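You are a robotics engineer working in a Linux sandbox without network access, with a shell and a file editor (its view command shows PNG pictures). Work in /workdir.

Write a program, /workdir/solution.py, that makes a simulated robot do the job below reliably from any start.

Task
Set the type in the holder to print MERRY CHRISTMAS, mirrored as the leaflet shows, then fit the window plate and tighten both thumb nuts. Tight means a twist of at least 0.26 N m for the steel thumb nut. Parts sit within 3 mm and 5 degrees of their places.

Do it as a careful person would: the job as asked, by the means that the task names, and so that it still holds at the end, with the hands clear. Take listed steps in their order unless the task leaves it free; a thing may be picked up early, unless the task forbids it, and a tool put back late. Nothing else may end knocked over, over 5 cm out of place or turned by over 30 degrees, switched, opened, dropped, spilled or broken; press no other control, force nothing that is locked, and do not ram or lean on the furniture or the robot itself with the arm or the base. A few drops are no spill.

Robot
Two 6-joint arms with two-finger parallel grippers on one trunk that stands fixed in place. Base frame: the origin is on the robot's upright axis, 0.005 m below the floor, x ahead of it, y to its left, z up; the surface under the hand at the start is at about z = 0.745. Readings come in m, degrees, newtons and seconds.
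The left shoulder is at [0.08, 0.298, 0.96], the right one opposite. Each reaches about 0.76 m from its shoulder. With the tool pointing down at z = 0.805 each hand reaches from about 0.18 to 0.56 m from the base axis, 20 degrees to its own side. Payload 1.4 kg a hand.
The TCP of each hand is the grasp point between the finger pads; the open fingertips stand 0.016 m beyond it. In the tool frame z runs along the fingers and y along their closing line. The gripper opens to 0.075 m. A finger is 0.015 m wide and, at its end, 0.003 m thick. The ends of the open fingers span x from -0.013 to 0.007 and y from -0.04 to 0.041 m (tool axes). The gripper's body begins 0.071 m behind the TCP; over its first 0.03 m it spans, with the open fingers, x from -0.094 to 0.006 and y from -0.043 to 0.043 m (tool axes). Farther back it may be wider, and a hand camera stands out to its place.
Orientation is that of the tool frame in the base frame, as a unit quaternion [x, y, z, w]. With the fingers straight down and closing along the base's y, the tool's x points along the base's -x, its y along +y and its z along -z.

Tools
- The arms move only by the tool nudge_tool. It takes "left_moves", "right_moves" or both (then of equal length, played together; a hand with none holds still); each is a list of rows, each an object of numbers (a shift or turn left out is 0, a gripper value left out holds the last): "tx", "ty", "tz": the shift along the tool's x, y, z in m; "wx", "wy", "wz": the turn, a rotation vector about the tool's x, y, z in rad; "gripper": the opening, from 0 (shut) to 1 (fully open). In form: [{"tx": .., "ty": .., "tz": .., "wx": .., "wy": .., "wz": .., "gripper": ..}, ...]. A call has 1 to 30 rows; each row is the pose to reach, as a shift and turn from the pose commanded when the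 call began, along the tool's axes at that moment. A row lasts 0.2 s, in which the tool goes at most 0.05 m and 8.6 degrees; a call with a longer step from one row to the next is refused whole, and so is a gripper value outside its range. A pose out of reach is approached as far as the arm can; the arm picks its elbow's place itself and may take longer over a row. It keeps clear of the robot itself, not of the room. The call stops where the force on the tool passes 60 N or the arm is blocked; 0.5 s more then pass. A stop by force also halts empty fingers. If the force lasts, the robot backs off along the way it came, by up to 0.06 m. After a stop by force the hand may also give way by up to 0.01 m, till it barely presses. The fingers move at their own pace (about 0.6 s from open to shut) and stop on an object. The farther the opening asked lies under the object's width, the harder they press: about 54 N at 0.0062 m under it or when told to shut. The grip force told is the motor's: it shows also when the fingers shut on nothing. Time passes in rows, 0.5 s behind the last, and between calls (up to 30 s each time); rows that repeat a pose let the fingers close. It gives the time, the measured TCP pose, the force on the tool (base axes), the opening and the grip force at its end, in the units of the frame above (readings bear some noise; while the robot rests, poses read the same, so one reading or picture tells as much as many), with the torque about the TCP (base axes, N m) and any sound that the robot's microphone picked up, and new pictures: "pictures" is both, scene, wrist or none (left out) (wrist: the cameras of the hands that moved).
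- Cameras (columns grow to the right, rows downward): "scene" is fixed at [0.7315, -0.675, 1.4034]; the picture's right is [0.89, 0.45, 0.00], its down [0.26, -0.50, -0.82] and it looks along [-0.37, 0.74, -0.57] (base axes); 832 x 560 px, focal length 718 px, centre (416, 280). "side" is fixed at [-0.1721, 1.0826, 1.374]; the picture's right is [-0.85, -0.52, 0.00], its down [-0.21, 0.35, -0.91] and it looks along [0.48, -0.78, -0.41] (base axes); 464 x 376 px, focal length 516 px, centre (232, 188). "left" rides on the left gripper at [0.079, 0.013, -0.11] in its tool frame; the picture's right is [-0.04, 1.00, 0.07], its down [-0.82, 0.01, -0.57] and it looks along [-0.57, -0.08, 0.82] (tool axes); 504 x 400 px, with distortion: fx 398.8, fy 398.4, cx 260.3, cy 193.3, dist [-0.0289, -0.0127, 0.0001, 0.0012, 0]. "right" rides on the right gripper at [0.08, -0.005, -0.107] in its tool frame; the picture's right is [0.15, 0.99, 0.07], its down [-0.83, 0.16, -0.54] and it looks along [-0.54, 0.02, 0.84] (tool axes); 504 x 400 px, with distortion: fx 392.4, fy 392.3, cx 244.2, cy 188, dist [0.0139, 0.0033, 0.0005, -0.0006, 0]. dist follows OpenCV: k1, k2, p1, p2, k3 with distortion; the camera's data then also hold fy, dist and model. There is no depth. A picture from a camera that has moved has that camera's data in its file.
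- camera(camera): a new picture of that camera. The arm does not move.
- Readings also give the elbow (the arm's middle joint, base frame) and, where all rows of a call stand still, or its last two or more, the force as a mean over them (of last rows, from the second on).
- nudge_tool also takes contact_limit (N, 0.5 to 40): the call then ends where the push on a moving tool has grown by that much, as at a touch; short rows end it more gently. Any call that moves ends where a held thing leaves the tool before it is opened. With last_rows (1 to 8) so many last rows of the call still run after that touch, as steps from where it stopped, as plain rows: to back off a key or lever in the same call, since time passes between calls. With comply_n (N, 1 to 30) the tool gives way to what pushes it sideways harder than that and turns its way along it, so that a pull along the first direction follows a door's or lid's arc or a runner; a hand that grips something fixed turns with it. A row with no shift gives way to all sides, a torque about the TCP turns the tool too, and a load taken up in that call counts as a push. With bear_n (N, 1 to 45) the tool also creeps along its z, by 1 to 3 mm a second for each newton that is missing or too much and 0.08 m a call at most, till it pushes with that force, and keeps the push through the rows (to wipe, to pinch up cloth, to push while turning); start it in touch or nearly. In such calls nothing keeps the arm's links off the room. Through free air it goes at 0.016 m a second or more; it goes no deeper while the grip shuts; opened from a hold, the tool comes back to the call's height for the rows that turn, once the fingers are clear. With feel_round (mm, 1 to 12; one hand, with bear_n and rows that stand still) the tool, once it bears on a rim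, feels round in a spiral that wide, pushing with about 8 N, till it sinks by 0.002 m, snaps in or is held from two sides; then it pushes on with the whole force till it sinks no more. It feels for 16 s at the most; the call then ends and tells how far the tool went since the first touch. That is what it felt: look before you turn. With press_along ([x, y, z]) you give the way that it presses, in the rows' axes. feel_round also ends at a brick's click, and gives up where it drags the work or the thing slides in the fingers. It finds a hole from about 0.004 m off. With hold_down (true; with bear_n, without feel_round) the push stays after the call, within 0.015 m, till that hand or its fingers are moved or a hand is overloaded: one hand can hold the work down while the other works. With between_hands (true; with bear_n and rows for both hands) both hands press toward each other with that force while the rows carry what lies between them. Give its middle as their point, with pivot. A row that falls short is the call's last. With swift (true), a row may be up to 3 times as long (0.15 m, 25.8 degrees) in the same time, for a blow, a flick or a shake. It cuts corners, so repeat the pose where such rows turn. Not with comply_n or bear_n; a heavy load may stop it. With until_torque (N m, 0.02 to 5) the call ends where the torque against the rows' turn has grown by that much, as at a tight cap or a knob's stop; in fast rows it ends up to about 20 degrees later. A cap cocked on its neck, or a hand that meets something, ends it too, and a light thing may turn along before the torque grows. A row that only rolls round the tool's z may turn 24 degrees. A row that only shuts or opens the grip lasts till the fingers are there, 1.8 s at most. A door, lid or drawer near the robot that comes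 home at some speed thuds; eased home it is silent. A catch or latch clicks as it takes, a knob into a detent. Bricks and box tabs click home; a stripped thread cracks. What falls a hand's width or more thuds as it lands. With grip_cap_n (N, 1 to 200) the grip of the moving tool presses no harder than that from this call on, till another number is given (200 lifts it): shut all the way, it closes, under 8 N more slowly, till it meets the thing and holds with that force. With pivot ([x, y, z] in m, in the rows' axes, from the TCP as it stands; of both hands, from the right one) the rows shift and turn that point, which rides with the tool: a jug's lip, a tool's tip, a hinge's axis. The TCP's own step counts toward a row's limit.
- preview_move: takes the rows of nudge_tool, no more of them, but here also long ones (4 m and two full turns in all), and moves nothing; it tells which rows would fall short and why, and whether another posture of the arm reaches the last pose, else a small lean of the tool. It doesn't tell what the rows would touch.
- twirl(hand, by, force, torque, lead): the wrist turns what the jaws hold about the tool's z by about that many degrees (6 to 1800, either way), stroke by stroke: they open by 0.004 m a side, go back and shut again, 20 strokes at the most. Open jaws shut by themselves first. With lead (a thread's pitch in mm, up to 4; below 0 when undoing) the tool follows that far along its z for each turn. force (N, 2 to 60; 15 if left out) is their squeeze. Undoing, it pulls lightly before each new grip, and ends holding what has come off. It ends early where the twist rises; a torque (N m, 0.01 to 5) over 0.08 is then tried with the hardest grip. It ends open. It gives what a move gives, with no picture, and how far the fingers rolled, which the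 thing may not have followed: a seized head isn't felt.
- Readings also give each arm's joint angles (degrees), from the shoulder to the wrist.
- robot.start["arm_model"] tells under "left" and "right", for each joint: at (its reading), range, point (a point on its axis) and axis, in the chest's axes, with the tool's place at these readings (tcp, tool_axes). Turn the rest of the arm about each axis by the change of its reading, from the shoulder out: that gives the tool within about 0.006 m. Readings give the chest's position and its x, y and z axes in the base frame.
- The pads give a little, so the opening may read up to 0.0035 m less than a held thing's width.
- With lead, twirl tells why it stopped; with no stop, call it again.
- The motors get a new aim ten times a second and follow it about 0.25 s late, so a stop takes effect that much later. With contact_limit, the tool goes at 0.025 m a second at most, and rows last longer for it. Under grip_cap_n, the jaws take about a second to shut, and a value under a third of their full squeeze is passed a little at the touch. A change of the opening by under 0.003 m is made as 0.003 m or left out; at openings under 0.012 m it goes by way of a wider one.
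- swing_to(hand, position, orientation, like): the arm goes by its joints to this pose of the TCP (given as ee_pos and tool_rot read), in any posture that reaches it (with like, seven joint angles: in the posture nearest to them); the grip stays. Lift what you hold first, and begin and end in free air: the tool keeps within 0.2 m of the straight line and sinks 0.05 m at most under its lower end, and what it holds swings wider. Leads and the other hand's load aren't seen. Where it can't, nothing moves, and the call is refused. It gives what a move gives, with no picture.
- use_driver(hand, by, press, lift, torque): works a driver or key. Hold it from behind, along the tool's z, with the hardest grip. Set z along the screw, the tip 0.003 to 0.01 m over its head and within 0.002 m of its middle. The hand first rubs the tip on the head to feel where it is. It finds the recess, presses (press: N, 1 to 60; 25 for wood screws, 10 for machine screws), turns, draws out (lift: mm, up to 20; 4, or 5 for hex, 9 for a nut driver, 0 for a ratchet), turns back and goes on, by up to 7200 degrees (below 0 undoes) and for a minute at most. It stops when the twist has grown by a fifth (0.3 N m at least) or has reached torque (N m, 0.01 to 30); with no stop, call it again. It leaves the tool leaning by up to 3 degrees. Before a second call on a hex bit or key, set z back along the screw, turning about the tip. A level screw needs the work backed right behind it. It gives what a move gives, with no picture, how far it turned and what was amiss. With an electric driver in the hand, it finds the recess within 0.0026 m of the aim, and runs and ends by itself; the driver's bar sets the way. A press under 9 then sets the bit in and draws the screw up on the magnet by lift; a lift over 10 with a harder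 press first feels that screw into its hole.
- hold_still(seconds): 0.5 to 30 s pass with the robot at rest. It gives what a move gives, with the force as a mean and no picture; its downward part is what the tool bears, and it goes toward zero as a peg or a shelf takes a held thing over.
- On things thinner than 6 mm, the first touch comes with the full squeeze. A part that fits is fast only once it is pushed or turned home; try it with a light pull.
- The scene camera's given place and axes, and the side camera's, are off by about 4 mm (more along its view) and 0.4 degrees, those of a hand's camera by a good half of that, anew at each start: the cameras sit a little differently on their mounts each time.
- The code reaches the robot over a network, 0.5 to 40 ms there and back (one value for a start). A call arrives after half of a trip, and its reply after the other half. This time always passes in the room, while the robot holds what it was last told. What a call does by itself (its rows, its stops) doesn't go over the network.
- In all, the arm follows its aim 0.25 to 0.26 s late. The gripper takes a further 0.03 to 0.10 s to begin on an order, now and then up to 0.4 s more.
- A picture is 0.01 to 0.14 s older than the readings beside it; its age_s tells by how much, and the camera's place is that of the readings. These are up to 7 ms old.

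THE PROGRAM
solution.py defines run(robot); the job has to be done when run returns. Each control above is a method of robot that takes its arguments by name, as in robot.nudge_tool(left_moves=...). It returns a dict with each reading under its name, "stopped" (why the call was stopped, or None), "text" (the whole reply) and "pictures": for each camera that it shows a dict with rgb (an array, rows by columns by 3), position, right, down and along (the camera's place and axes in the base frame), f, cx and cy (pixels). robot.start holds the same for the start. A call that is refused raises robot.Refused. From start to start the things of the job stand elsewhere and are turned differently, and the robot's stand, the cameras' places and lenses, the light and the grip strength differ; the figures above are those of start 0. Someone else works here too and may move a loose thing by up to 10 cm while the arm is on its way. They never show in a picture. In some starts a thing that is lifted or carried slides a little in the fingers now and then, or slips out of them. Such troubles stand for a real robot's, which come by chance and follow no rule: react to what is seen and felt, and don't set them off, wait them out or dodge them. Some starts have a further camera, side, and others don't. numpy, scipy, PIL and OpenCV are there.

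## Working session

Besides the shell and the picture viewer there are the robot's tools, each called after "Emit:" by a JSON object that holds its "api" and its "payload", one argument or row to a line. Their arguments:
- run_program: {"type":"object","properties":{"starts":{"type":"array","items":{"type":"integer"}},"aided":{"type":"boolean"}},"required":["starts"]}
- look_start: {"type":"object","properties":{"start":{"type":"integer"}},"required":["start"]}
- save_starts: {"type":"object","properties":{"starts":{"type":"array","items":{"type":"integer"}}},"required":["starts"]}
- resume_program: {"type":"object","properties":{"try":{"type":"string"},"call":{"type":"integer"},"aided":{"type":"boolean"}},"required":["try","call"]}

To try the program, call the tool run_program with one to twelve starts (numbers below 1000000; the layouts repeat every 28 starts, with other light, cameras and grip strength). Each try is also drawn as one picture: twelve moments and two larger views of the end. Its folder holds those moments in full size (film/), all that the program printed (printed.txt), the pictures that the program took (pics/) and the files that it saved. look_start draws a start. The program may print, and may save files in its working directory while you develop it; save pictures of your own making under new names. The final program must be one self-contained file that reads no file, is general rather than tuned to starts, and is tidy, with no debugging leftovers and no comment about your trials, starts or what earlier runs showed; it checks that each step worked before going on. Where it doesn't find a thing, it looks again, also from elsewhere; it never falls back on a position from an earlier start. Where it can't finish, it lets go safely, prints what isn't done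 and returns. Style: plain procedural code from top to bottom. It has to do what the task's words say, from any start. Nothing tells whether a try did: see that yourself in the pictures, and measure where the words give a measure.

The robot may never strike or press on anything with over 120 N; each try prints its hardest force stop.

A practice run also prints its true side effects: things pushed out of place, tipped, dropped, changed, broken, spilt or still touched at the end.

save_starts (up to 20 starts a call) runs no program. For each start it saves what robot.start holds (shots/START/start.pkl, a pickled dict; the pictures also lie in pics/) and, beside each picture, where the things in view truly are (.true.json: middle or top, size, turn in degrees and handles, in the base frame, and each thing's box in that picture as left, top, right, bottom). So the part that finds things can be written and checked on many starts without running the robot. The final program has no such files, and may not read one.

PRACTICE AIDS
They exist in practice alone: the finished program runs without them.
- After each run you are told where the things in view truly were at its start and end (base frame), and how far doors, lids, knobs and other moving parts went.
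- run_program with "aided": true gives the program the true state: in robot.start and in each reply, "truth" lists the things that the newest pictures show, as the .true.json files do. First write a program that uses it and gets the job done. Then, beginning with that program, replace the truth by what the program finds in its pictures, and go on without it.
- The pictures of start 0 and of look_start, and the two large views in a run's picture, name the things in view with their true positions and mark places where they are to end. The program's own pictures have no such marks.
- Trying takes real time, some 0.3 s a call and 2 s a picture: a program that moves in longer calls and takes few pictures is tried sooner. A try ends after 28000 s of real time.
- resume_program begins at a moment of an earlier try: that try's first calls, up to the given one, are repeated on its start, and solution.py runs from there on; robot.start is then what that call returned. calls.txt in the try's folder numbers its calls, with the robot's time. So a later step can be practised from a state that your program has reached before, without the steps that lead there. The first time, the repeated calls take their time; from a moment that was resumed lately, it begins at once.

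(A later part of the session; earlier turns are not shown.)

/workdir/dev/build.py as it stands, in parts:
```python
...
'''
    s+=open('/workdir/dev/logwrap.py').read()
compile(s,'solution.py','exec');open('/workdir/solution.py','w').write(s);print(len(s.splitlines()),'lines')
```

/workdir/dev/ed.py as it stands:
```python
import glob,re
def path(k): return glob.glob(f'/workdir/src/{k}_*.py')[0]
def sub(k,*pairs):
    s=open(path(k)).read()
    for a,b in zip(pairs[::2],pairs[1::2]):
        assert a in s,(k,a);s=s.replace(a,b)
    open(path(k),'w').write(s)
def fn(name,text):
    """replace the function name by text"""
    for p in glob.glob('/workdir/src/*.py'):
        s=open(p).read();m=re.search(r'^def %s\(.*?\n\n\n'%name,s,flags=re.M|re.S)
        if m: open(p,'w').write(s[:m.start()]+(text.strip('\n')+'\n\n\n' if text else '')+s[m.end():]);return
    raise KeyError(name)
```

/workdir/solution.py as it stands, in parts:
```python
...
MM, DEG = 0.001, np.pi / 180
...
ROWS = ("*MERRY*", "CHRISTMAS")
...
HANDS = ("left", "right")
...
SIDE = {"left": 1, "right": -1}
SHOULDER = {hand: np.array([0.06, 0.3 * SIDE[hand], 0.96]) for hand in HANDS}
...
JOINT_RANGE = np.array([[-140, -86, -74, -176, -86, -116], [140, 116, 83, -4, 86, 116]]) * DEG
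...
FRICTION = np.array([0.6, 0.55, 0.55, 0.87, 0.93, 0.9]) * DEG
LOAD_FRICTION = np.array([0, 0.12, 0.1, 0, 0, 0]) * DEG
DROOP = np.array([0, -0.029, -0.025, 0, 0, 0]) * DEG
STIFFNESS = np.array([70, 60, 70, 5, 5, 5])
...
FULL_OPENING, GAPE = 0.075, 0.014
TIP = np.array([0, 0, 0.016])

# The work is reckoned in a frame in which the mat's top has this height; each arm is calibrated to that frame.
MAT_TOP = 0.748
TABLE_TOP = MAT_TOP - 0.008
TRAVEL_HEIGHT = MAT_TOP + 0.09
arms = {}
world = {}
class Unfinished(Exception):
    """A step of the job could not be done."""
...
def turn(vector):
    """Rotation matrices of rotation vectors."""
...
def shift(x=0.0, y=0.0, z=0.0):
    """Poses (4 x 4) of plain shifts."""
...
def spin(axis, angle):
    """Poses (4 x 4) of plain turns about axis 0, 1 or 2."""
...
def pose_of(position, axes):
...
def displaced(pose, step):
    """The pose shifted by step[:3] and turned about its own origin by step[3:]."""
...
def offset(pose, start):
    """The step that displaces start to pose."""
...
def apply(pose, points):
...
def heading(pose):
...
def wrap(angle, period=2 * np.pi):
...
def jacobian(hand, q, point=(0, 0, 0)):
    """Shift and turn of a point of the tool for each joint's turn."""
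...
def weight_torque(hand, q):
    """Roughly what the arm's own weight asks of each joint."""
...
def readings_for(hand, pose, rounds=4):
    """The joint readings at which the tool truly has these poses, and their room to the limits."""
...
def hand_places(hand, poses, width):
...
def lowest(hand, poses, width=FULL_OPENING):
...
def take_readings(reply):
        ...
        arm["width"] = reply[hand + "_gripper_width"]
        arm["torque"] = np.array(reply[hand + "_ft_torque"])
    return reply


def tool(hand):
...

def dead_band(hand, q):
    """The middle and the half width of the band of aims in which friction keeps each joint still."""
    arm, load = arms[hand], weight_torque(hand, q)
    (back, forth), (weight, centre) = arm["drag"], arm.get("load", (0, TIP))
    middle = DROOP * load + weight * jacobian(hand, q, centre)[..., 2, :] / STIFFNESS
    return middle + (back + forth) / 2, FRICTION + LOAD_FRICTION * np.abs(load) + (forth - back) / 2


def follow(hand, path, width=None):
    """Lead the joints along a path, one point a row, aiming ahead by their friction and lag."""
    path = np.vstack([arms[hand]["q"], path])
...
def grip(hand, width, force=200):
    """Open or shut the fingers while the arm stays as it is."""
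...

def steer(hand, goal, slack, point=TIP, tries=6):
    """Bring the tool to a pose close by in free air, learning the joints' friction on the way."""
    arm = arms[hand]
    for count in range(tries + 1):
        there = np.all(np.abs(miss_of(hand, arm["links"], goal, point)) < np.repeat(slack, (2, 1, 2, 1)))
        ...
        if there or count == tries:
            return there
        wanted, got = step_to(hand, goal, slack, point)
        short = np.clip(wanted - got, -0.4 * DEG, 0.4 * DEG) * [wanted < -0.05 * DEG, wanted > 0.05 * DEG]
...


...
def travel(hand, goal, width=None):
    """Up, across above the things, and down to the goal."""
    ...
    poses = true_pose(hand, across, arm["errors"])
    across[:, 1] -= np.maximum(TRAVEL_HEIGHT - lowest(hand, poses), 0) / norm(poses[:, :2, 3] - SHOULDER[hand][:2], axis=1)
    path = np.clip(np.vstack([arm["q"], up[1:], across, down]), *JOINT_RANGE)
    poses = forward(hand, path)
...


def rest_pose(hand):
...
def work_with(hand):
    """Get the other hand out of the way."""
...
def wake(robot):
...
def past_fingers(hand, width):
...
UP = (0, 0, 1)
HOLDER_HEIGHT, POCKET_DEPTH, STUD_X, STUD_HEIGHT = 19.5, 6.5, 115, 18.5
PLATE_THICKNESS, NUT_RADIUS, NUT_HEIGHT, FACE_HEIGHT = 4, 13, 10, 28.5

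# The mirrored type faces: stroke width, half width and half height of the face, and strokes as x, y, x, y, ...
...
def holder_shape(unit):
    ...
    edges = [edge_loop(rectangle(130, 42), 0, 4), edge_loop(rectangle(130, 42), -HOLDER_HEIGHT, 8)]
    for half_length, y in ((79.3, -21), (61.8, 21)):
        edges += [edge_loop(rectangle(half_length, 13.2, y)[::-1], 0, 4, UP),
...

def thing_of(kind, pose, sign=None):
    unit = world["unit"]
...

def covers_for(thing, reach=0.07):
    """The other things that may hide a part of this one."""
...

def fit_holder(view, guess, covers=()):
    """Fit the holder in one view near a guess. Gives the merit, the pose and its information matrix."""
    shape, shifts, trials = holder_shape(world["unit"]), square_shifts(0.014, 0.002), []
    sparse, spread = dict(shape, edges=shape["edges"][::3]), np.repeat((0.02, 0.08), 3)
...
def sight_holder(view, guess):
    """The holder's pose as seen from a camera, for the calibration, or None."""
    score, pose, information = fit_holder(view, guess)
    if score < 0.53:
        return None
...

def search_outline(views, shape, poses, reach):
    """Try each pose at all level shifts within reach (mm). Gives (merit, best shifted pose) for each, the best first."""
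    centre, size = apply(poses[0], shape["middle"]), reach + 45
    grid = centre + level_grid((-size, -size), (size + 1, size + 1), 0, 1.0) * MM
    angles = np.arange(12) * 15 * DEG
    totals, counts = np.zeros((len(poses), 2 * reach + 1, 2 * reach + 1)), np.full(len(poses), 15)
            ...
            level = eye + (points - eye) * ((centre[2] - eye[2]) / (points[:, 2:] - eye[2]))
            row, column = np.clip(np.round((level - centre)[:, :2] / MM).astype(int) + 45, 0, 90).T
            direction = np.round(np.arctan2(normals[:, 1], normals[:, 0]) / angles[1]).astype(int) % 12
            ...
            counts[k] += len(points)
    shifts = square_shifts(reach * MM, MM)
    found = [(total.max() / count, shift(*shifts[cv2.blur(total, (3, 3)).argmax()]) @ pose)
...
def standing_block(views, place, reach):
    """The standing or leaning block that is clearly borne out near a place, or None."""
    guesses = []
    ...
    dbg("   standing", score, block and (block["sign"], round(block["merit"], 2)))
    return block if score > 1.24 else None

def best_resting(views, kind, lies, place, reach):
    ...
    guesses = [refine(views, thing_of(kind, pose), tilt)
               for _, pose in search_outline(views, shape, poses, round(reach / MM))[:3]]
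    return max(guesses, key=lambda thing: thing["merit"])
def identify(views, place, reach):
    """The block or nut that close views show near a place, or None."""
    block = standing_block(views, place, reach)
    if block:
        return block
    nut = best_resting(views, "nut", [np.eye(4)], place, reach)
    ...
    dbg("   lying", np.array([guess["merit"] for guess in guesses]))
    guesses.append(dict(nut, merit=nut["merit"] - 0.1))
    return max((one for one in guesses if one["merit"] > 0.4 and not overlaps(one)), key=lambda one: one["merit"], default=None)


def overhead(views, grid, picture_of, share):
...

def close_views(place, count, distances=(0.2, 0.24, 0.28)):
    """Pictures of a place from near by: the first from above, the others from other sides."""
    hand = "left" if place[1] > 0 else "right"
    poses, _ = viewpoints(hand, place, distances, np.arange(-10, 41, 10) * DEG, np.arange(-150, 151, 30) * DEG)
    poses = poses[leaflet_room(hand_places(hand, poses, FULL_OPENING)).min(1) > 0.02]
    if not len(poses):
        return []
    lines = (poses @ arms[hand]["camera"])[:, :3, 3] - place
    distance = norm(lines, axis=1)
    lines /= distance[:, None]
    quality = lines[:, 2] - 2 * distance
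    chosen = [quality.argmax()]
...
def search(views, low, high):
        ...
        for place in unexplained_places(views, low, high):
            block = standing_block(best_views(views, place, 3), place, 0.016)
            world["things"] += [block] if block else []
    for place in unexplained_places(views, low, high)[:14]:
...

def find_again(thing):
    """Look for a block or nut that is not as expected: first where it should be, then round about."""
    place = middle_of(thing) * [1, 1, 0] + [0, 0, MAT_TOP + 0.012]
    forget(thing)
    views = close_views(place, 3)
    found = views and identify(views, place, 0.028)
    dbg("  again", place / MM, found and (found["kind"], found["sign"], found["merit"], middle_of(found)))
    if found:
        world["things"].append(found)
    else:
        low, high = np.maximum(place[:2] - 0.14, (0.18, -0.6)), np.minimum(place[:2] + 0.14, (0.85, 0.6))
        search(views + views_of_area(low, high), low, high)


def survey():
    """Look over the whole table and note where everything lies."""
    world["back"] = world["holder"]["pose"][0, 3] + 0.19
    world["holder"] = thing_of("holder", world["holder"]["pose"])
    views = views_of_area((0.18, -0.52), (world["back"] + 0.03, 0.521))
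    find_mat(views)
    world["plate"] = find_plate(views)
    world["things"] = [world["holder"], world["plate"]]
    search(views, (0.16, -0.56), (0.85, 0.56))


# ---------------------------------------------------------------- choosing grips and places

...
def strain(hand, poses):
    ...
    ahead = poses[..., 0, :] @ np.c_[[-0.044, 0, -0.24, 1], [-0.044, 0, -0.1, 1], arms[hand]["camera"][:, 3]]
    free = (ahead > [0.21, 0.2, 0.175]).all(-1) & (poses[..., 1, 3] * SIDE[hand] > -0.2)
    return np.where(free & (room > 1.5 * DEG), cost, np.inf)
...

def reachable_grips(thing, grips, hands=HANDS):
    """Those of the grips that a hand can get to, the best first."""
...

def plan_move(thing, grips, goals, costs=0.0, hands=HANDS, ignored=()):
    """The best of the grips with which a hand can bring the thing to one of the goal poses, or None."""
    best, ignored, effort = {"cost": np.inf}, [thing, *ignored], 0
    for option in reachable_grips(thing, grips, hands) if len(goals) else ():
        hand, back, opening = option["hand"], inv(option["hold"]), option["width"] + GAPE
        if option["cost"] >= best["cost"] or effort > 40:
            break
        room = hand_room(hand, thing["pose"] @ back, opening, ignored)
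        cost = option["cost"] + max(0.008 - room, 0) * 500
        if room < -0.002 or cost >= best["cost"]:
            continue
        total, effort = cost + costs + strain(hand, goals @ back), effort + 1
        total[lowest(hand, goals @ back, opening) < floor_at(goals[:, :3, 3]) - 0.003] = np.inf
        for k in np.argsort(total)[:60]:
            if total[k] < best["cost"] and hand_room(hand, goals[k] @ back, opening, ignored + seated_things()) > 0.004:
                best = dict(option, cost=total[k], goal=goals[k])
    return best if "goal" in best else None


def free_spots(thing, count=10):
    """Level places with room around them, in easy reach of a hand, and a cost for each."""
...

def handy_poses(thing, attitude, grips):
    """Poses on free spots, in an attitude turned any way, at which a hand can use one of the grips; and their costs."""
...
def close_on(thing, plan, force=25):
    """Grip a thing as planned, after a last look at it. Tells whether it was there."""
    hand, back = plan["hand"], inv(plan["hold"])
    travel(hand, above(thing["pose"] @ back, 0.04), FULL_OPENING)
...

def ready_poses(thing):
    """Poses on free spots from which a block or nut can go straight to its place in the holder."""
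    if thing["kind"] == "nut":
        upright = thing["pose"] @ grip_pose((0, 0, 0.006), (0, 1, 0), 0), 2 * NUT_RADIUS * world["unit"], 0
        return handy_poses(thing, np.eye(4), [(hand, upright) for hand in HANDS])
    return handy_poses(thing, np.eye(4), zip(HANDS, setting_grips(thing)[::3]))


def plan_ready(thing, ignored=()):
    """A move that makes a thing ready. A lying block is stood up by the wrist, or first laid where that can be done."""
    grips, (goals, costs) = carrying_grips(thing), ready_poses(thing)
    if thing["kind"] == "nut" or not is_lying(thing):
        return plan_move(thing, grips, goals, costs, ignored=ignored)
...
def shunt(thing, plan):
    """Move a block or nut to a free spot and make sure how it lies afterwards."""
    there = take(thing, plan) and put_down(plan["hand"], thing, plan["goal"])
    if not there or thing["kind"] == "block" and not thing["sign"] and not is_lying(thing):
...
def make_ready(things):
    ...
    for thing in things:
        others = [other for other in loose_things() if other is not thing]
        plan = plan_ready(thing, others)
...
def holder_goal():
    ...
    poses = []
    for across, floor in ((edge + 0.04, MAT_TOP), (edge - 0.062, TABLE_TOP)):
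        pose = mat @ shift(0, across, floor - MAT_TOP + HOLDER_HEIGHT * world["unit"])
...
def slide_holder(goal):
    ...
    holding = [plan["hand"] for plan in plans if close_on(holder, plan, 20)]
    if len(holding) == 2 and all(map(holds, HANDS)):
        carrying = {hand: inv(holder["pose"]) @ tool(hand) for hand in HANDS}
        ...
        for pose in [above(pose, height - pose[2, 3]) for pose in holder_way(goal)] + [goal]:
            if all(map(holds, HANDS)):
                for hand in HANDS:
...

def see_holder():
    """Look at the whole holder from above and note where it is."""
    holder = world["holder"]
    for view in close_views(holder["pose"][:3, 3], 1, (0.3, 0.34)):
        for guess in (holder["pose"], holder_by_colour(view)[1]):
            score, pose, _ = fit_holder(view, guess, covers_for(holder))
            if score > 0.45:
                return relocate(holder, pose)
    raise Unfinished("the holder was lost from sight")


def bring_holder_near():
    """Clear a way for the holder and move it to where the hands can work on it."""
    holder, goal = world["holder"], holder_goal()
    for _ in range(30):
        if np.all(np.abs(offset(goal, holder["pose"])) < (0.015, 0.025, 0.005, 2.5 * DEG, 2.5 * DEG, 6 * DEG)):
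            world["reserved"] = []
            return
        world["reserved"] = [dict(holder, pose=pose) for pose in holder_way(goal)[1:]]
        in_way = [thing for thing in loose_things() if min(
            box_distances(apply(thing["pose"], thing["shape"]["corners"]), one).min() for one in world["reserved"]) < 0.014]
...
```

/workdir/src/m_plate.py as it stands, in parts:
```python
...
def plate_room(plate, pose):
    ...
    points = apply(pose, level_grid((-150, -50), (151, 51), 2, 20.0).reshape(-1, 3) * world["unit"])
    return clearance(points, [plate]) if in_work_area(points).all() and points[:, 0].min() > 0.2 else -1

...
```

View /tmp/m.jpg

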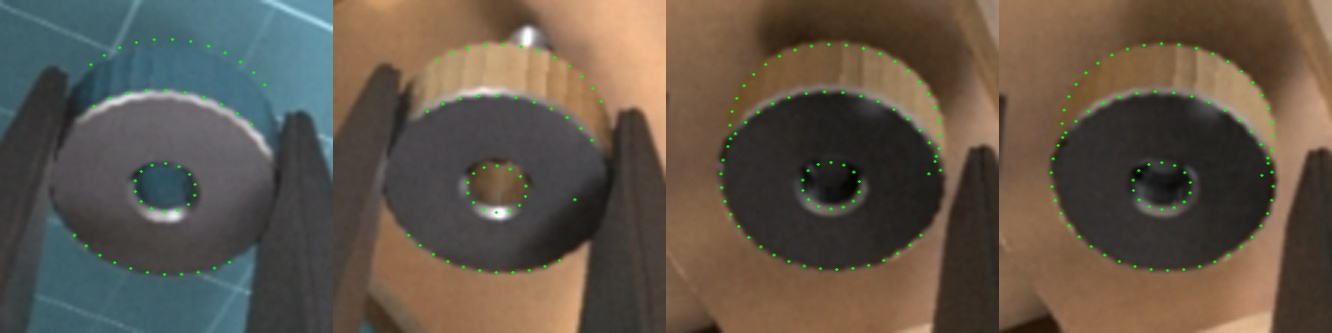

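```bash
cd /workdir && cp -r src /tmp/src_old && cat > /tmp/a.py <<'EOF'
import sys;sys.path.insert(0,'/workdir/dev')
from ed import *
sub('a','TIP = np.array([0, 0, 0.016])\n','TIP = np.array([0, 0, 0.016])\nWEIGHTS = {"block": 0.06, "nut": 0.4, "plate": 1.3}\n')
fn('dead_band','''
def dead_band(hand, q):
    """The middle and the half width of the band of aims in which friction keeps each joint still."""
    arm, load = arms[hand], weight_torque(hand, q)
    back, forth = arm["drag"]
    middle = DROOP * load + (back + forth) / 2
    if arm["held"]:
        middle += WEIGHTS[arm["held"]["kind"]] * jacobian(hand, q, arm["hold"][:3, 3])[..., 2, :] / STIFFNESS
    return middle, FRICTION + LOAD_FRICTION * np.abs(load) + (forth - back) / 2
''')
sub('c','''        arm["torque"] = np.array(reply[hand + "_ft_torque"])
''','''        arm["held"] = arm.get("held") if arm["width"] > 0.002 else None
''',
'''def steer(hand, goal, slack, point=TIP, tries=6):
    """Bring the tool to a pose close by in free air, learning the joints' friction on the way."""
    arm = arms[hand]
''','''def steer(hand, goal, slack, point=TIP, tries=6, touching=False):
    """Bring the tool to a pose close by. What it learns of the joints' friction is kept unless it touches something."""
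    arm, drag = arms[hand], arms[hand]["drag"]
''','''            return there
''','''            arm["drag"] = drag if touching else arm["drag"]
            return there
''',
'''    across[:, 1] -= np.maximum(TRAVEL_HEIGHT - lowest(hand, poses), 0) / norm(poses[:, :2, 3] - SHOULDER[hand][:2], axis=1)
''','''    points = hand_places(hand, poses, FULL_OPENING)
    if arm["held"]:
        points = np.hstack([points, [apply(pose @ arm["hold"], arm["held"]["shape"]["corners"]) for pose in poses]])
    lift = np.maximum(TRAVEL_HEIGHT - points[..., 2], 1.3 * (0.015 - leaflet_room(points)) if "leaflet" in world else 0)
    across[:, 1] -= np.maximum(lift / np.maximum(norm((points - SHOULDER[hand])[..., :2], axis=2), 0.2), 0).max(1)
''')
sub('e','''HOLDER_HEIGHT, POCKET_DEPTH, STUD_X, STUD_HEIGHT = 19.5, 6.5, 115, 18.5
''','''HOLDER_HEIGHT, POCKET_DEPTH, STUD_X, STUD_HEIGHT = 19.5, 6.5, 115, 18.5
POCKET_ENDS, POCKET_Y, BLOCK_WIDTH = (61.8, 79.3), (21, -21), 17
''','for half_length, y in ((79.3, -21), (61.8, 21)):','for half_length, y in zip(POCKET_ENDS, POCKET_Y):')
fn('covers_for','''
def top_edges(thing):
    edges = thing["shape"]["edges"]
    return edges[edges[:, 2] > edges[:, 2].max() - 0.0012]


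def whole_shape(thing):
    """A thing's edges and boxes; the holder's go together with those of what sits in it."""
    edges, boxes = [thing["shape"]["edges"]], [thing["shape"]["boxes"]]
    for other in seated_things() if thing["kind"] == "holder" else ():
        seat = other["seat"]
        edges.append((top_edges(other).reshape(-1, 3) @ seat[:3, :3].T).reshape(-1, 9) + np.r_[seat[:3, 3], np.zeros(6)])
        boxes.append(np.sort(apply(seat, other["shape"]["boxes"]), axis=1))
    return dict(thing["shape"], edges=np.vstack(edges), boxes=np.vstack(boxes))


def covers_for(thing):
    """The other things that may hide a part of this one."""
    others = [other for other in world["things"] if other is not thing and not ("seat" in other and thing["kind"] == "holder")]
    return [(other["shape"]["boxes"], other["pose"]) for other in others
            if norm(middle_of(other) - middle_of(thing)) < thing["shape"]["radius"] + other["shape"]["radius"] + 0.07]
''')
fn('thing_of','''
def battens_shape(unit):
    """The two battens under the plate, in its frame."""
    return shape_of([np.zeros((0, 9))], [box(9, 50, -10, 0, x) for x in (86, -86)], unit)


def thing_of(kind, pose, sign=None):
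    unit = world["unit"]
    shape = block_shape(unit, sign) if kind == "block" else \\
        {"holder": holder_shape, "plate": plate_shape, "battens": battens_shape, "nut": nut_shape}[kind](unit)
    return {"kind": kind, "sign": sign, "shape": shape, "pose": pose}
''')
sub('f','def fit_holder(view, guess, covers=()):','def fit_holder(view, shape, guess, covers=()):',
'shape, shifts, trials = holder_shape(world["unit"]), square_shifts(0.014, 0.002), []','shifts, trials = square_shifts(0.014, 0.002), []',
'fit_holder(view, guess)\n','fit_holder(view, holder_shape(world["unit"]), guess)\n')
sub('g','''def search_outline(views, shape, poses, reach):
    """Try each pose at all level shifts within reach (mm). Gives (merit, best shifted pose) for each, the best first."""
    centre, size = apply(poses[0], shape["middle"]), reach + 45
    grid = centre + level_grid((-size, -size), (size + 1, size + 1), 0, 1.0) * MM
''','''def search_outline(views, shape, poses, reach, step=MM):
    """Try each pose at all level shifts within reach. Gives (merit, best shifted pose) for each, the best first."""
    centre, reach, rim = apply(poses[0], shape["middle"]), round(reach / step), round((shape["radius"] + 0.024) / step)
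    grid = centre + level_grid([-reach - rim] * 2, [reach + rim + 1] * 2, 0, 1.0) * step
''','/ MM).astype(int) + 45, 0, 90).T','/ step).astype(int) + rim, 0, 2 * rim).T','square_shifts(reach * MM, MM)','square_shifts(reach * step, step)',
'search_outline(views, shape, poses, round(reach / MM))','search_outline(views, shape, poses, reach)',
'''    """The standing or leaning block that is clearly borne out near a place, or None."""''','''    """The standing or leaning block that is best borne out near a place (or None), and whether it is beyond doubt."""''',
'    return block if score > 1.24 else None','    return block if score > 1.2 else None, score > 1.44',
'''    block = standing_block(views, place, reach)
    if block:
''','''    block, sure = standing_block(views, place, reach)
    if sure:
''','''    guesses.append(dict(nut, merit=nut["merit"] - 0.1))
''','''    guesses.append(dict(nut, merit=nut["merit"] - 0.1))
    if block:
        guesses[0] = dict(block, merit=max(block["merit"], guesses[0]["merit"]) + 0.03)
''')
sub('h','''            block = standing_block(best_views(views, place, 3), place, 0.016)
            world["things"] += [block] if block else []''','''            block, sure = standing_block(best_views(views, place, 3), place, 0.016)
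            world["things"] += [block] if sure else []''',
'''def close_views(place, count, distances=(0.2, 0.24, 0.28)):
    """Pictures of a place from near by: the first from above, the others from other sides."""
    hand = "left" if place[1] > 0 else "right"
    poses, _ = viewpoints(hand, place, distances, np.arange(-10, 41, 10) * DEG, np.arange(-150, 151, 30) * DEG)
''','''def close_views(points, count, hand=None):
    """Pictures of a place, or of several points, from near by: the first from above, the others from other sides."""
    points = np.atleast_2d(points)
    place = points.mean(0)
    hand = hand or ("left" if place[1] > 0 else "right")
    poses, _ = viewpoints(hand, place, (0.2, 0.24, 0.28), np.arange(-10, 41, 10) * DEG, np.arange(-150, 151, 15) * DEG)
''','''    lines = (poses @ arms[hand]["camera"])[:, :3, 3] - place
''','''    cameras, free = poses @ arms[hand]["camera"], cv2.erode(past_fingers(hand, FULL_OPENING), np.ones((21, 21)))
    shown = np.array([sample(free, project(dict(arms[hand]["optics"], pose=camera), points)).mean() for camera in cameras])
    lines = cameras[:, :3, 3] - place
''','quality = lines[:, 2] - 2 * distance','quality = lines[:, 2] - 2 * distance + 2 * shown',
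'''    world["things"] = [world["holder"], world["plate"]]''','''    world["things"] = [world["holder"], world["plate"], thing_of("battens", world["plate"]["pose"])]''')
fn('find_again','''
def find_again(thing):
    """Look for a block, a nut or the plate that is not as expected: first where it should be, then round about."""
    place = middle_of(thing) * [1, 1, 0] + [0, 0, MAT_TOP + 0.012]
    reach = 0.12 + thing["shape"]["radius"]
    low, high = np.maximum(place[:2] - reach, (0.18, -0.6)), np.minimum(place[:2] + reach, (0.85, 0.6))
    if thing["kind"] == "plate":
        thing.update(find_plate(views_of_area(low, high)))
        return
    forget(thing)
    views = close_views(place, 3)
    found = views and identify(views, place, 0.028)
    dbg("  again", place / MM, found and (found["kind"], found["sign"], found["merit"], middle_of(found)))
    if found:
        world["things"].append(found)
    else:
        search(views + views_of_area(low, high), low, high)


def find_all_again():
    """Forget where the loose blocks and nuts are, and look over the whole table for them."""
    dbg("FIND ALL AGAIN")
    for thing in loose_things():
        forget(thing)
    search(views_of_area((0.18, -0.56), (world["back"] + 0.03, 0.561)), (0.16, -0.6), (0.85, 0.6))
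''')
sub('i','[0.21, 0.2, 0.175]','[0.21, 0.2, 0.2]')
fn('reachable_grips','''
def squared(hold):
    """How a block sits in the hand once the pads have centred it and turned it parallel to themselves."""
    axis = np.abs(hold[1, :3]).argmax()
    normal = hold[:3, axis] * np.sign(hold[1, axis])
    hinge = np.cross(normal, (0, 1, 0))
    axes = turn(hinge * np.arccos(min(normal[1], 1)) / (norm(hinge) + 1e-9)) @ hold[:3, :3]
    middle = np.array([0, 0, 14 * world["unit"]])
    return pose_of(apply(hold, middle) * [1, 0, 1] - axes @ middle, axes)


def reachable_grips(grips, hands):
    """Those of the grips that a hand can get to, the best first: cost, hand, tool pose and width."""
    options = []
    for hand in hands if grips else ():
        for (pose, width, cost), awkward in zip(grips, strain(hand, np.array([one[0] for one in grips]))):
            if np.isfinite(awkward):
                options.append((cost + awkward, hand, pose, width))
    return sorted(options, key=lambda option: option[0])
''')
fn('plan_move','''
def plan_move(thing, grips, goals, costs=0.0, hands=HANDS, ignored=()):
    """The best of the grips with which a hand can bring the thing to one of the goal poses, or None."""
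    best, ignored, effort = {"cost": np.inf}, [thing, *ignored], 0
    for cost, hand, pose, width in reachable_grips(grips, hands) if len(goals) else ():
        if cost >= best["cost"] or effort > 40:
            break
        room = hand_room(hand, pose, width + GAPE, ignored)
        cost += max(0.008 - room, 0) * 500
        if room < -0.002 or cost >= best["cost"]:
            continue
        hold = inv(pose) @ thing["pose"]
        tools = goals @ inv(squared(hold) if thing["kind"] == "block" else hold)
        total, effort = cost + costs + strain(hand, tools), effort + 1
        total[lowest(hand, tools, width + GAPE) < floor_at(goals[:, :3, 3]) - 0.003] = np.inf
        for k in np.argsort(total)[:60]:
            if total[k] < best["cost"] and hand_room(hand, tools[k], width + GAPE, ignored + seated_things()) > 0.004:
                best = {"hand": hand, "grip": inv(hold), "width": width, "cost": total[k], "goal": goals[k]}
    return best if "goal" in best else None
''')
EOF
python /tmp/a.py
cat > src/j_handle.py <<'EOF'
# ---------------------------------------------------------------- taking and putting down

def refit(view, thing, spread, reach, axes=np.eye(3), turns=(np.eye(4),)):
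    """Find a thing in one view near where it should be. Gives its merit and pose."""
    shape, pose, covers = whole_shape(thing), thing["pose"], covers_for(thing)
    sparse = dict(shape, edges=shape["edges"][::1 + len(shape["edges"]) // 400])
    line = middle_of(thing) - view["pose"][:3, 3]
    across = np.cross(line, view["pose"][:3, 1])
    plane = np.array([across, np.cross(line, across), line])
    shifts, trials = square_shifts(reach, 0.001) @ (plane / norm(plane, axis=1)[:, None]), []
    if thing["kind"] == "nut":
        spread = (*spread[:2], 0.0002, 0.01, 0.01, 0.01)
    for start in shift(*middle_of(thing)) @ turns @ shift(*-middle_of(thing)) @ pose:
        start = shift(*shifts[merits([view], sparse, start, shifts, covers).argmax()]) @ start
        found = fit([view], shape, start, spread, (4, 2.5, 1.5), covers, axes, pose)[0]
        trials.append((merit([view], shape, found, covers), found))
    return max(trials, key=lambda trial: trial[0])


def glide(hand, goal, pace=0.008, width=None):
    """Move in a straight line, by so much in a row."""
    start = tool(hand)
    step = offset(goal, start)
    rows = 2 + int(norm(step * np.repeat((1, 0.12), 3)) / pace)
    shares = np.sin(np.linspace(0, np.pi / 2, rows + 1)[1:]) ** 1.5
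    path = readings_for(hand, np.array([displaced(start, step * share) for share in shares]))[0]
    return follow(hand, np.clip(path, *JOINT_RANGE), width)


def above(pose, height):
    return shift(0, 0, height) @ pose


def held_pose(hand):
    return tool(hand) @ arms[hand]["hold"]


def see_held(hand):
    """Measure how the held thing sits in the hand. Gives the view, or None if the thing is not made out."""
    arm, thing, pose = arms[hand], arms[hand]["held"], tool(hand)
    if not thing:
        return None
    view, thing["pose"] = look(hand), held_pose(hand)
    scale = {"block": 8, "nut": 0, "plate": 2}[thing["kind"]] * DEG
    for angles in ((0, -1, 1), (0, -2, 2, -3.5, 3.5)):
        turns = [pose_of(np.zeros(3), turn(pose[:3, 1] * angle * scale)) for angle in angles]
        score, found = refit(view, thing, (0.003, 0.002, 0.003, 0.02, 0.1 * angles[-1], 0.02), 0.01, pose[:3, :3], turns)
        if score > 0.42:
            break
    dbg("  held", score, offset(inv(pose) @ found, arm["hold"]) / np.repeat((MM, DEG), 3))
    if score < 0.33:
        return None
    thing["pose"], arm["hold"] = found, inv(pose) @ found
    return view


def relocate(thing, pose):
    """Note a thing's new pose; what sits in the holder goes with it."""
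    thing["pose"] = pose
    for other in seated_things() if thing is world["holder"] else ():
        other["pose"] = pose @ other["seat"]


def confirm(view, thing, reach=0.01):
    """Tell whether the view shows a resting thing about where it should be, and note where exactly."""
    small = thing["kind"] in ("block", "nut")
    spread = (0.003, 0.003, 0.002, 0.02, 0.02, 0.1) if small else (0.005, 0.005, 0.001, 0.005, 0.005, 0.05)
    score, pose = refit(view, thing, spread, reach, turns=spin(2, np.array([0, -1, 1]) * (8 if small else 2) * DEG))
    dbg("  confirm", thing["kind"], score, offset(pose, thing["pose"]) / np.repeat((MM, DEG), 3))
    if score > 0.38:
        relocate(thing, pose)
    return score > 0.38


def close_on(thing, plan, force=25):
    """Grip a thing as planned, after a last look at it. Tells whether that worked; if not, the hand is clear again."""
    hand, arm = plan["hand"], arms[plan["hand"]]
    travel(hand, above(thing["pose"] @ plan["grip"], 0.04), FULL_OPENING)
    if not confirm(look(hand), thing):
        return False
    pose = thing["pose"] @ plan["grip"]
    glide(hand, above(pose, 0.024), width=plan["width"] + GAPE)
    glide(hand, pose)
    steer(hand, pose, (0.001, 0.0014, 2 * DEG, 1.5 * DEG), tries=2, touching=thing["kind"] == "plate")
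    hold = inv(tool(hand)) @ thing["pose"]
    arm["hold"] = squared(hold) if thing["kind"] == "block" else hold
    width = grip(hand, 0, force)
    dbg("  gripped", width / MM, plan["width"] / MM)
    if 0.3 * plan["width"] < width < plan["width"] + 0.002:
        return True
    let_go(hand, max(GAPE, plan["width"] + GAPE - width))
    return False


def let_go(hand, gape=GAPE):
    pose, arms[hand]["held"] = tool(hand), None
    grip(hand, arms[hand]["width"] + gape)
    glide(hand, above(pose, 0.045), 0.012)


def take(thing, plan):
    """Pick a thing up as planned. Tells whether the hand then holds it."""
    hand = plan["hand"]
    dbg("TAKE", thing["kind"], thing["sign"], middle_of(thing) / MM, hand, plan["cost"], "to", plan["goal"][:3, 3] / MM, "lean", np.arccos(-(thing["pose"] @ plan["grip"])[2, 2].clip(-1, 1)) / DEG)
    work_with(hand)
    if not close_on(thing, plan, 200 if thing["kind"] == "plate" else 25):
        return False
    arms[hand]["held"] = thing
    glide(hand, above(tool(hand), 0.045), 0.012)
    return bool(arms[hand]["held"])


def carry(hand, goal):
    """Carry the held thing to a pose in the air. Tells whether it is still in the hand."""
    thing = arms[hand]["held"]
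    if thing:
        travel(hand, goal @ inv(arms[hand]["hold"]))
        thing["pose"] = held_pose(hand)
    return bool(arms[hand]["held"])


def put_down(hand, goal):
    """Set the held thing down. Tells whether it is then seen there."""
    thing = arms[hand]["held"]
    if not carry(hand, above(goal, 0.03)):
        return False
    see_held(hand)
    glide(hand, above(goal, -0.001) @ inv(arms[hand]["hold"]), 0.006)
    let_go(hand)
    if goal[2, 2] > 0.9:
        foot = apply(goal, thing["shape"]["corners"])[:, 2].min()
        goal = shift(*goal[:2, 3], foot) @ spin(2, heading(goal))
    thing["pose"] = goal
    return confirm(look(hand), thing)


def over_holder(hand):
    """The held thing's pose in the holder's frame."""
    return inv(world["holder"]["pose"]) @ held_pose(hand)


def tool_for(hand, seat):
    """The tool pose that gives the held thing this pose in the holder's frame."""
    return world["holder"]["pose"] @ seat @ inv(arms[hand]["hold"])


def line_up(hand, seat, slack, point=(0, 0, 0), **options):
    """Steer the held thing to a pose in the holder's frame; the slack holds for a point of the thing."""
    return steer(hand, tool_for(hand, seat), slack, apply(arms[hand]["hold"], point), **options)


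def sinks(hand, seat, point=(0, 0, 0)):
    """Lower the held thing gently to a pose in the holder's frame. Tells whether its point gets that low."""
    glide(hand, tool_for(hand, seat), 0.003)
    miss = apply(over_holder(hand), point) - apply(seat, point)
    dbg("  sinks", miss / MM)
    return miss[2] < 0.0023 and bool(arms[hand]["held"])


def rise_to(hand, height, point=(0, 0, 0)):
    """Lift the held thing straight up till its point is so high above the holder."""
    glide(hand, above(tool(hand), height - apply(over_holder(hand), point)[2]), 0.006)


EOF
cat > /tmp/a.py <<'EOF'
import sys;sys.path.insert(0,'/workdir/dev')
from ed import *
fn('ready_poses','''
def ready_poses(thing):
    """Poses on free spots from which a thing can go straight to its place in the holder, and their costs."""
    if thing["kind"] == "plate":
        return plate_stages(thing)
    if thing["kind"] == "nut":
        return handy_poses(thing, np.eye(4), [(hand, upright_grips(thing)[0]) for hand in HANDS if not nut_of(hand)])
    return handy_poses(thing, np.eye(4), zip(HANDS, setting_grips(thing)[::3]))
''')
sub('k','''    grips, (goals, costs) = carrying_grips(thing), ready_poses(thing)
''','''    if thing["kind"] == "plate":
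        return plan_move(thing, window_grips(thing), *ready_poses(thing), ignored=[*ignored, *things_of("battens")])
    grips, (goals, costs) = carrying_grips(thing), ready_poses(thing)
''','''"""Move a block or nut to a free spot''','''"""Move a thing to a free spot''','put_down(plan["hand"], thing, plan["goal"])','put_down(plan["hand"], plan["goal"])',
'others = [other for other in loose_things() if other is not thing]','others = [other for other in loose_things(("block", "nut", "plate")) if other is not thing]',
'inv(plan["hold"])','plan["grip"]',
'if len(holding) == 2 and all(map(holds, HANDS)):','if len(holding) == 2:','if all(map(holds, HANDS)):','if all(arms[hand]["width"] > 0.002 for hand in HANDS):')
fn('see_holder','''
def see_holder():
    """Look at the whole holder from above and note where it is. Gives the view."""
    holder = world["holder"]
    hand = max(HANDS, key=lambda hand: norm(offset(rest_pose(hand), tool(hand))[:3]))
    for reach in (0.12, 0.2, 0):
        for view in close_views(apply(holder["pose"], holder["shape"]["corners"]), 1, hand):
            score, pose, _ = fit_holder(view, whole_shape(holder), holder["pose"], covers_for(holder))
            if score > 0.45:
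                covers = [(thing["shape"]["boxes"], pose @ thing["seat"]) for thing in seated_things()] + covers_for(holder)
                relocate(holder, fit([view], holder["shape"], pose, np.repeat((0.001, 0.002), 3), (2.5, 1.5), covers)[0])
                return view
        if reach:
            place = holder["pose"][:2, 3]
            views = views_of_area(np.maximum(place - reach, (0.2, -0.5)), place + reach)[:5]
            poses = holder["pose"] @ spin(2, np.arange(-45, 46, 1.5) * DEG)
            shape = whole_shape(holder)
            relocate(holder, search_outline(views, dict(shape, edges=shape["edges"][::4]), poses, reach, 0.002)[0][1])
    raise Unfinished("the holder was lost from sight")
''')
sub('k','''    for _ in range(30):
        if np.all(np.abs(offset(goal, holder["pose"])) < (0.015, 0.025, 0.005, 2.5 * DEG, 2.5 * DEG, 6 * DEG)):''',
'''    for _ in range(30):
        if np.all(np.abs(offset(goal, holder["pose"])) < (0.025, 0.035, 0.005, 2.5 * DEG, 2.5 * DEG, 10 * DEG)):''',
'(edge - 0.062, TABLE_TOP)','(edge - 0.066, TABLE_TOP)')
EOF
python /tmp/a.py
cat > src/l_type.py <<'EOF'
# ---------------------------------------------------------------- setting the type

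def slot_seat(slot):
    """A slot's pose in the holder."""
    row, k = slot
    return shift(*np.array([(len(ROWS[row]) // 2 - k) * 17.5, POCKET_Y[row], -POCKET_DEPTH]) * world["unit"])


def set_blocks():
    return {thing["slot"]: thing for thing in seated_things() if thing["kind"] == "block"}


def off_slot(block):
    """How far along its row a set block is from its place."""
    return (block["seat"] - slot_seat(block["slot"]))[0, 3]


def packed(slot, side):
    """How far from its place a slot's block is when the row is pushed together toward one side (1 or -1)."""
    row, k = slot
    before = k if side > 0 else len(ROWS[row]) - 1 - k
    return side * (POCKET_ENDS[row] - (before + 0.5) * BLOCK_WIDTH) * world["unit"] - slot_seat(slot)[0, 3]


def free_stretch(slot):
    """How far from its place, to either side, a slot's block has room."""
    (row, k), limits = slot, []
    for side in (-1, 1):
        neighbour = set_blocks().get((row, k - side))
        at_end = not 0 <= k - side < len(ROWS[row])
        limits.append(off_slot(neighbour) + side * 0.5 * world["unit"] if neighbour else
                      packed(slot, side) if at_end else side * 0.012)
    return limits


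def open_slots():
    """The slots that may be filled next: each row grows from both ends, so that its play is left for the last block."""
    slots = []
    for row, text in enumerate(ROWS):
        empty = [k for k in range(len(text)) if (row, k) not in set_blocks()]
        slots += [(row, k) for k in sorted(set(empty[:1] + empty[-1:])) if k != len(text) // 2 or len(empty) == 1]
    return slots


def inspect_type():
    """Look how each set block sits. One that does not stand in its pocket counts as loose again."""
    view, holder = see_holder(), world["holder"]
    shifts = square_shifts(0.008, 0.0008) @ holder["pose"][:3, :3].T
    for slot, block in set_blocks().items():
        face = dict(block["shape"], edges=top_edges(block))
        pose = shift(*shifts[merits([view], face, block["pose"], shifts).argmax()]) @ block["pose"]
        pose = fit([view], face, pose, (0.003, 0.003, 0.0001, 0.002, 0.002, 0.1), (2, 1.5), axes=holder["pose"][:3, :3])[0]
        block.update(pose=pose, seat=inv(holder["pose"]) @ pose, merit=merit([view], face, pose))
        if block["merit"] < 0.42 or abs((block["seat"] - slot_seat(slot))[1, 3]) > 0.0022:
            dbg("UNSEATED", slot, block["merit"], (block["seat"] - slot_seat(slot))[:3, 3] / MM)
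            del block["seat"]
            if block["merit"] < 0.42:
                find_again(block)
    dbg("  type", *["%s %.1f %.1f %.0f %.2f;" % (b["sign"], off_slot(b) / MM, (b["seat"] - slot_seat(s))[1, 3] / MM, wrap(heading(b["seat"]), np.pi) / DEG, b["merit"]) for s, b in sorted(set_blocks().items())])


def shift_block(block, along):
    """Slide a set block in its pocket to so far from its place, and square it."""
    holder = world["holder"]
    way = spin(2, np.pi * (block["seat"][0, 0] < 0))
    change = inv(block["seat"]) @ slot_seat(block["slot"]) @ shift(along) @ way
    plan = plan_move(block, setting_grips(block), block["pose"][None], ignored=[holder] + seated_things())
    dbg("SHIFT", block["slot"], off_slot(block) / MM, along / MM)
    if plan:
        hand = plan["hand"]
        work_with(hand)
        if close_on(block, plan):
            goal = block["pose"] @ change @ inv(arms[hand]["hold"])
            steer(hand, goal, (0.0005, 0.0015, 2 * DEG, 1 * DEG), tries=3, touching=True)
            let_go(hand, 0.008)
    inspect_type()


def plan_setting(block, slot):
    holder, ways = world["holder"], spin(2, np.array([0, np.pi] if block["sign"] in "HI*" else [0]))
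    if block["pose"][2, 2] > 0.99:
        return plan_move(block, setting_grips(block), holder["pose"] @ slot_seat(slot) @ ways, ignored=seated_things())


def insert(hand, slot, bias):
    """Dip the held block's near edge into the pocket, draw it to the wall and its neighbour, and stand it down.

    bias: how far to aim off, along and across the row. Tells whether it went in; if not, it is lifted out again."""
    arm, holder, unit, seat = arms[hand], world["holder"], world["unit"], slot_seat(slot)
    block, outward, (low, high) = arm["held"], np.sign(seat[0, 3]), free_stretch(slot)
    way = spin(2, np.pi * (arm["hold"][0, 0] * SIDE[hand] > 0))
    room = min((high - low) / 2, 0.0045)
    entry = (high - room if outward > 0 else low + room) + bias[0]
    final = packed(slot, outward) + 0.0005 * outward if outward else entry

    def at(along, across, up, tilt=9 * DEG):
        leaning = shift(0, -12.5 * unit) @ spin(0, tilt) @ shift(0, 12.5 * unit)
        return seat @ shift(along, across * MM + bias[1], (up + POCKET_DEPTH) * unit) @ leaning @ way

    def go(place, sideways, height, **options):
        line_up(hand, place, (sideways * MM, height * MM, 1.5 * DEG, 0.7 * DEG), **options)

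    def see_pocket():
        block["pose"] = held_pose(hand)
        confirm(look(hand), holder, 0.003)
        return (inv(seat) @ over_holder(hand))[:3, 3]

    if norm(offset(over_holder(hand), seat)[:3]) > 0.06:
        carry(hand, holder["pose"] @ at(entry, 2.5, 34))
    view = see_held(hand)
    if not (view and confirm(view, holder)):
        return False
    go(at(entry, 2.5, 26), room / MM / 4, 1.5, tries=4)
    if sinks(hand, at(entry, 2.5, 17)) and sinks(hand, at(entry, 2.5, 4)):
        see_pocket()
        go(at(entry, 2.5, 3), 1.2, 2, tries=2, touching=True)
        go(at(entry, 2.5, -2.2), 1.5, 0.9, tries=2, touching=True)
        dbg("  dipped", offset(inv(seat) @ over_holder(hand), way) / np.repeat((MM, DEG), 3))
        go(at(final, -1.3, -2.5), 0.8, 1.2, tries=2, touching=True)
        go(at(final, -1.3, -6.5), 0.5, 1, tries=1, touching=True)
        dbg("  down", offset(inv(seat) @ over_holder(hand), way) / np.repeat((MM, DEG), 3))
        glide(hand, tool_for(hand, at(final, 0, -8, 0)), 0.004)
        along, across, up = see_pocket()
        dbg("  SEATED", slot, offset(inv(seat) @ over_holder(hand), way) / np.repeat((MM, DEG), 3))
        if up < 0.003 and arm["held"]:
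            block.update(slot=slot, seat=seat @ shift(along) @ way)
            relocate(holder, holder["pose"])
            let_go(hand, 0.008)
            return True
    rise_to(hand, 32 * unit)
    return False


def set_aside(hand):
    """Put down what the hand holds, on a free spot. Tells whether it is then seen there."""
    thing = arms[hand]["held"]
    if not thing:
        return False
    goals, costs = plate_stages(thing) if thing["kind"] == "plate" else spot_poses(thing, held_pose(hand))
    costs = costs + strain(hand, goals @ inv(arms[hand]["hold"]))
    return put_down(hand, goals[costs.argmin()])


def set_block(block, slot, plan):
    """Take a block to its slot. If it does not go in, it is put aside."""
    hand = plan["hand"]
    if take(block, plan):
        for bias in np.array([(0, 0), (0, -1), (1.2, 1.2), (-1.2, -2)]) * MM:
            if not arms[hand]["held"] or insert(hand, slot, bias):
                break
    lost = "seat" not in block and not set_aside(hand)
    inspect_type()
    if lost:
        find_again(block)
    mark("set")


def make_gap(slot):
    """If a slot's neighbours leave it too little room, push one of them aside. Tells whether it did."""
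    (row, k), (low, high) = slot, free_stretch(slot)
    gains = [(side * (packed(block["slot"], side) - off_slot(block)), side, block) for side in (-1, 1)
             for block in [set_blocks().get((row, k - side))] if block]
    gain, side, block = max(gains, key=lambda one: one[0], default=(0, 0, None))
    if high - low < 0.0032 and gain > 0.0009:
        shift_block(block, packed(block["slot"], side) + side * 0.0005)
        return True
    return False


def true_up_type():
    """Even out the rows till every block is well within 3 mm and 5 degrees of its place."""
    for _ in range(8):
        errors = {slot: max(abs(off_slot(block)) / 0.0021, abs(wrap(heading(block["seat"]), np.pi)) / (3.5 * DEG))
                  for slot, block in set_blocks().items()}
        if open_slots() or max(errors.values()) < 1:
            return
        block = set_blocks()[max(errors, key=errors.get)]
        shift_block(block, 0.0006 * np.sign(off_slot(block)))


def set_type():
    """Fill both rows."""
    searches = 0
    for _ in range(90):
        if not open_slots():
            true_up_type()
        slots = open_slots()
        if not slots:
            return
        bring_holder_near()
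        blocks = loose_things(["block"])
        pairs = [(block, (row, k)) for row, k in slots for block in blocks if block["sign"] == ROWS[row][k]]
        plans = [(plan_setting(block, slot), block, slot) for block, slot in pairs]
        plan, block, slot = min((one for one in plans if one[0]), key=lambda one: one[0]["cost"], default=[None] * 3)
        if plan:
            if not make_gap(slot):
                set_block(block, slot, plan)
        elif not make_ready([block for block, _ in pairs] + [block for block in blocks if not block["sign"]]):
            searches += 1
            if searches > 3:
                break
            find_all_again()
    raise Unfinished("not every block could be found and set")


EOF
cat > /tmp/a.py <<'EOF'
import sys;sys.path.insert(0,'/workdir/dev')
from ed import *
fn('handy_poses','''
def spot_poses(thing, attitude):
    """Poses of a thing on the free spots, in an attitude that is turned any way about the upright; and their costs."""
    spots, costs = free_spots(thing)
    turned = [resting(thing["shape"], spin(2, yaw * DEG) @ attitude, np.zeros(3), 0) for yaw in range(0, 360, 20)]
    return (shift(*spots.T)[:, None] @ np.array(turned)).reshape(-1, 4, 4), np.repeat(costs, len(turned))


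def handy_poses(thing, attitude, grips):
    """Those poses on free spots at which a hand can use its one of the grips; and their costs."""
    poses, costs = spot_poses(thing, attitude)
    ease = np.full(len(poses), np.inf)
    for hand, (pose, width, _) in grips:
        tools = poses @ inv(thing["pose"]) @ pose
        for k, cost in enumerate(strain(hand, tools)):
            if cost < ease[k] and hand_room(hand, tools[k], width + GAPE, [thing]) > 0.006:
                ease[k] = cost
    costs = costs + 2 * ease
    return poses[costs < 50], costs[costs < 50]
''')
sub('m','points[:, 0].min() > 0.2 ','points[:, 0].min() > 0.22 ')
EOF
python /tmp/a.py
cat >> src/m_plate.py <<'EOF'
def lower_plate(hand):
    """Lower the held plate over the type: the held end first, then the other. Tells whether both holes found their studs."""
    holder, unit = world["holder"], world["unit"]
    end = np.sign(inv(arms[hand]["hold"])[0, 3])
    near, far = stud_place(end, 0), stud_place(-end, 0)

    def at(x, y, up, tilt, yaw=0.0):
        return shift(*near + [x * MM, y * MM, up * unit]) @ spin(2, yaw * DEG) @ spin(1, end * tilt * DEG) @ shift(*-near)

    carry(hand, holder["pose"] @ at(0, 0, 38, 5))
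    view = see_held(hand)
    if not (view and confirm(view, holder)):
        return False
    for x, y in ((0, 0), (-1.4, 0), (1.4, 0), (0, 1.3), (0, -1.3), (-2.8, 0), (2.8, 0), *itertools.product((-1.5, 1.5), repeat=2)):
        line_up(hand, at(x, y, 24, 5), (0.0005, 0.0015, 0.6 * DEG, 0.2 * DEG), near)
        view = see_held(hand)
        if not (view and confirm(view, holder, 0.003)):
            return False
        line_up(hand, at(x, y, 21.5, 5), (0.0004, 0.001, 0.6 * DEG, 0.2 * DEG), near)
        if sinks(hand, at(x, y, 14, 5), near):
            x, y, _ = (apply(over_holder(hand), near) - near) / MM
            for yaw, along in ((0, 0), (0.35, 0), (-0.35, 0), (0, 1), (0, -1), (0.7, 0), (-0.7, 0)):
                line_up(hand, at(x + along, y, 14, 3, yaw), (0.0006, 0.002, 0.6 * DEG, 0.12 * DEG), near, tries=3, touching=True)
                if sinks(hand, at(x + along, y, 13, 0, yaw), far):
                    glide(hand, tool_for(hand, at(x + along, y, 0, 0, yaw)), 0.003)
                    dbg("  PLATE DOWN", offset(over_holder(hand), np.eye(4)) / np.repeat((MM, DEG), 3))
                    let_go(hand)
                    return True
                glide(hand, tool_for(hand, at(x, y, 14, 5)), 0.003)
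        rise_to(hand, 25 * unit, near)
    return False


def inspect_plate():
    """Look whether the plate lies flat on the holder, over the type and the studs."""
    holder, plate = world["holder"], world["plate"]
    plate["seat"] = np.eye(4)
    view = see_holder()
    spread = (0.003, 0.003, 0.01, 0.05, 0.05, 0.02)
    trials = []
    for up, tilt in ((0, 0), (20, 0), (10, 4.5), (10, -4.5)):
        plate["pose"] = holder["pose"] @ shift(0, 0, up * MM) @ spin(1, tilt * DEG)
        trials.append(refit(view, plate, spread, 0.006))
    score, plate["pose"] = max(trials, key=lambda trial: trial[0])
    miss = offset(inv(holder["pose"]) @ plate["pose"], np.eye(4))
    dbg("  PLATE", score, miss / np.repeat((MM, DEG), 3))
    if score < 0.4 or np.any(np.abs(miss) > (0.003, 0.003, 0.003, 5 * DEG, 1.5 * DEG, 1.5 * DEG)):
        del plate["seat"]
        if score < 0.4:
            find_again(plate)


def fit_plate():
    """Bring the plate within easy reach and the right way round, and lay it over the type."""
    holder, plate = world["holder"], world["plate"]
    for _ in range(12):
        set_type()
        if "seat" in plate:
            return
        ignored = [holder] + seated_things()
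        plan = plan_move(plate, tab_grips(plate), holder["pose"][None], ignored=ignored)
        if plan:
            hand = plan["hand"]
            if take(plate, plan) and lower_plate(hand):
                inspect_plate()
            elif not set_aside(hand):
                find_again(plate)
            inspect_type()
            mark("plate")
        elif not make_ready([plate]):
            find_again(plate)
    raise Unfinished("the plate did not go on")


EOF
cat > src/n_nuts.py <<'EOF'
# ---------------------------------------------------------------- the thumb nuts

def upright_grips(nut):
    return [(grip_pose(nut["pose"][:3, 3] + [0, 0, 0.0065], spin(2, yaw * DEG)[:3, 1], 0), 2 * NUT_RADIUS * world["unit"], 0)
            for yaw in range(0, 360, 15)]


def nut_of(hand):
    """The nut on the stud at a hand's side, or None."""
    return next((thing for thing in seated_things() if thing.get("stud") == hand), None)


def on_stud(hand, height):
    """The point so many units above the holder on the axis of the stud at a hand's side."""
    return apply(world["holder"]["pose"], stud_place(-SIDE[hand], height))


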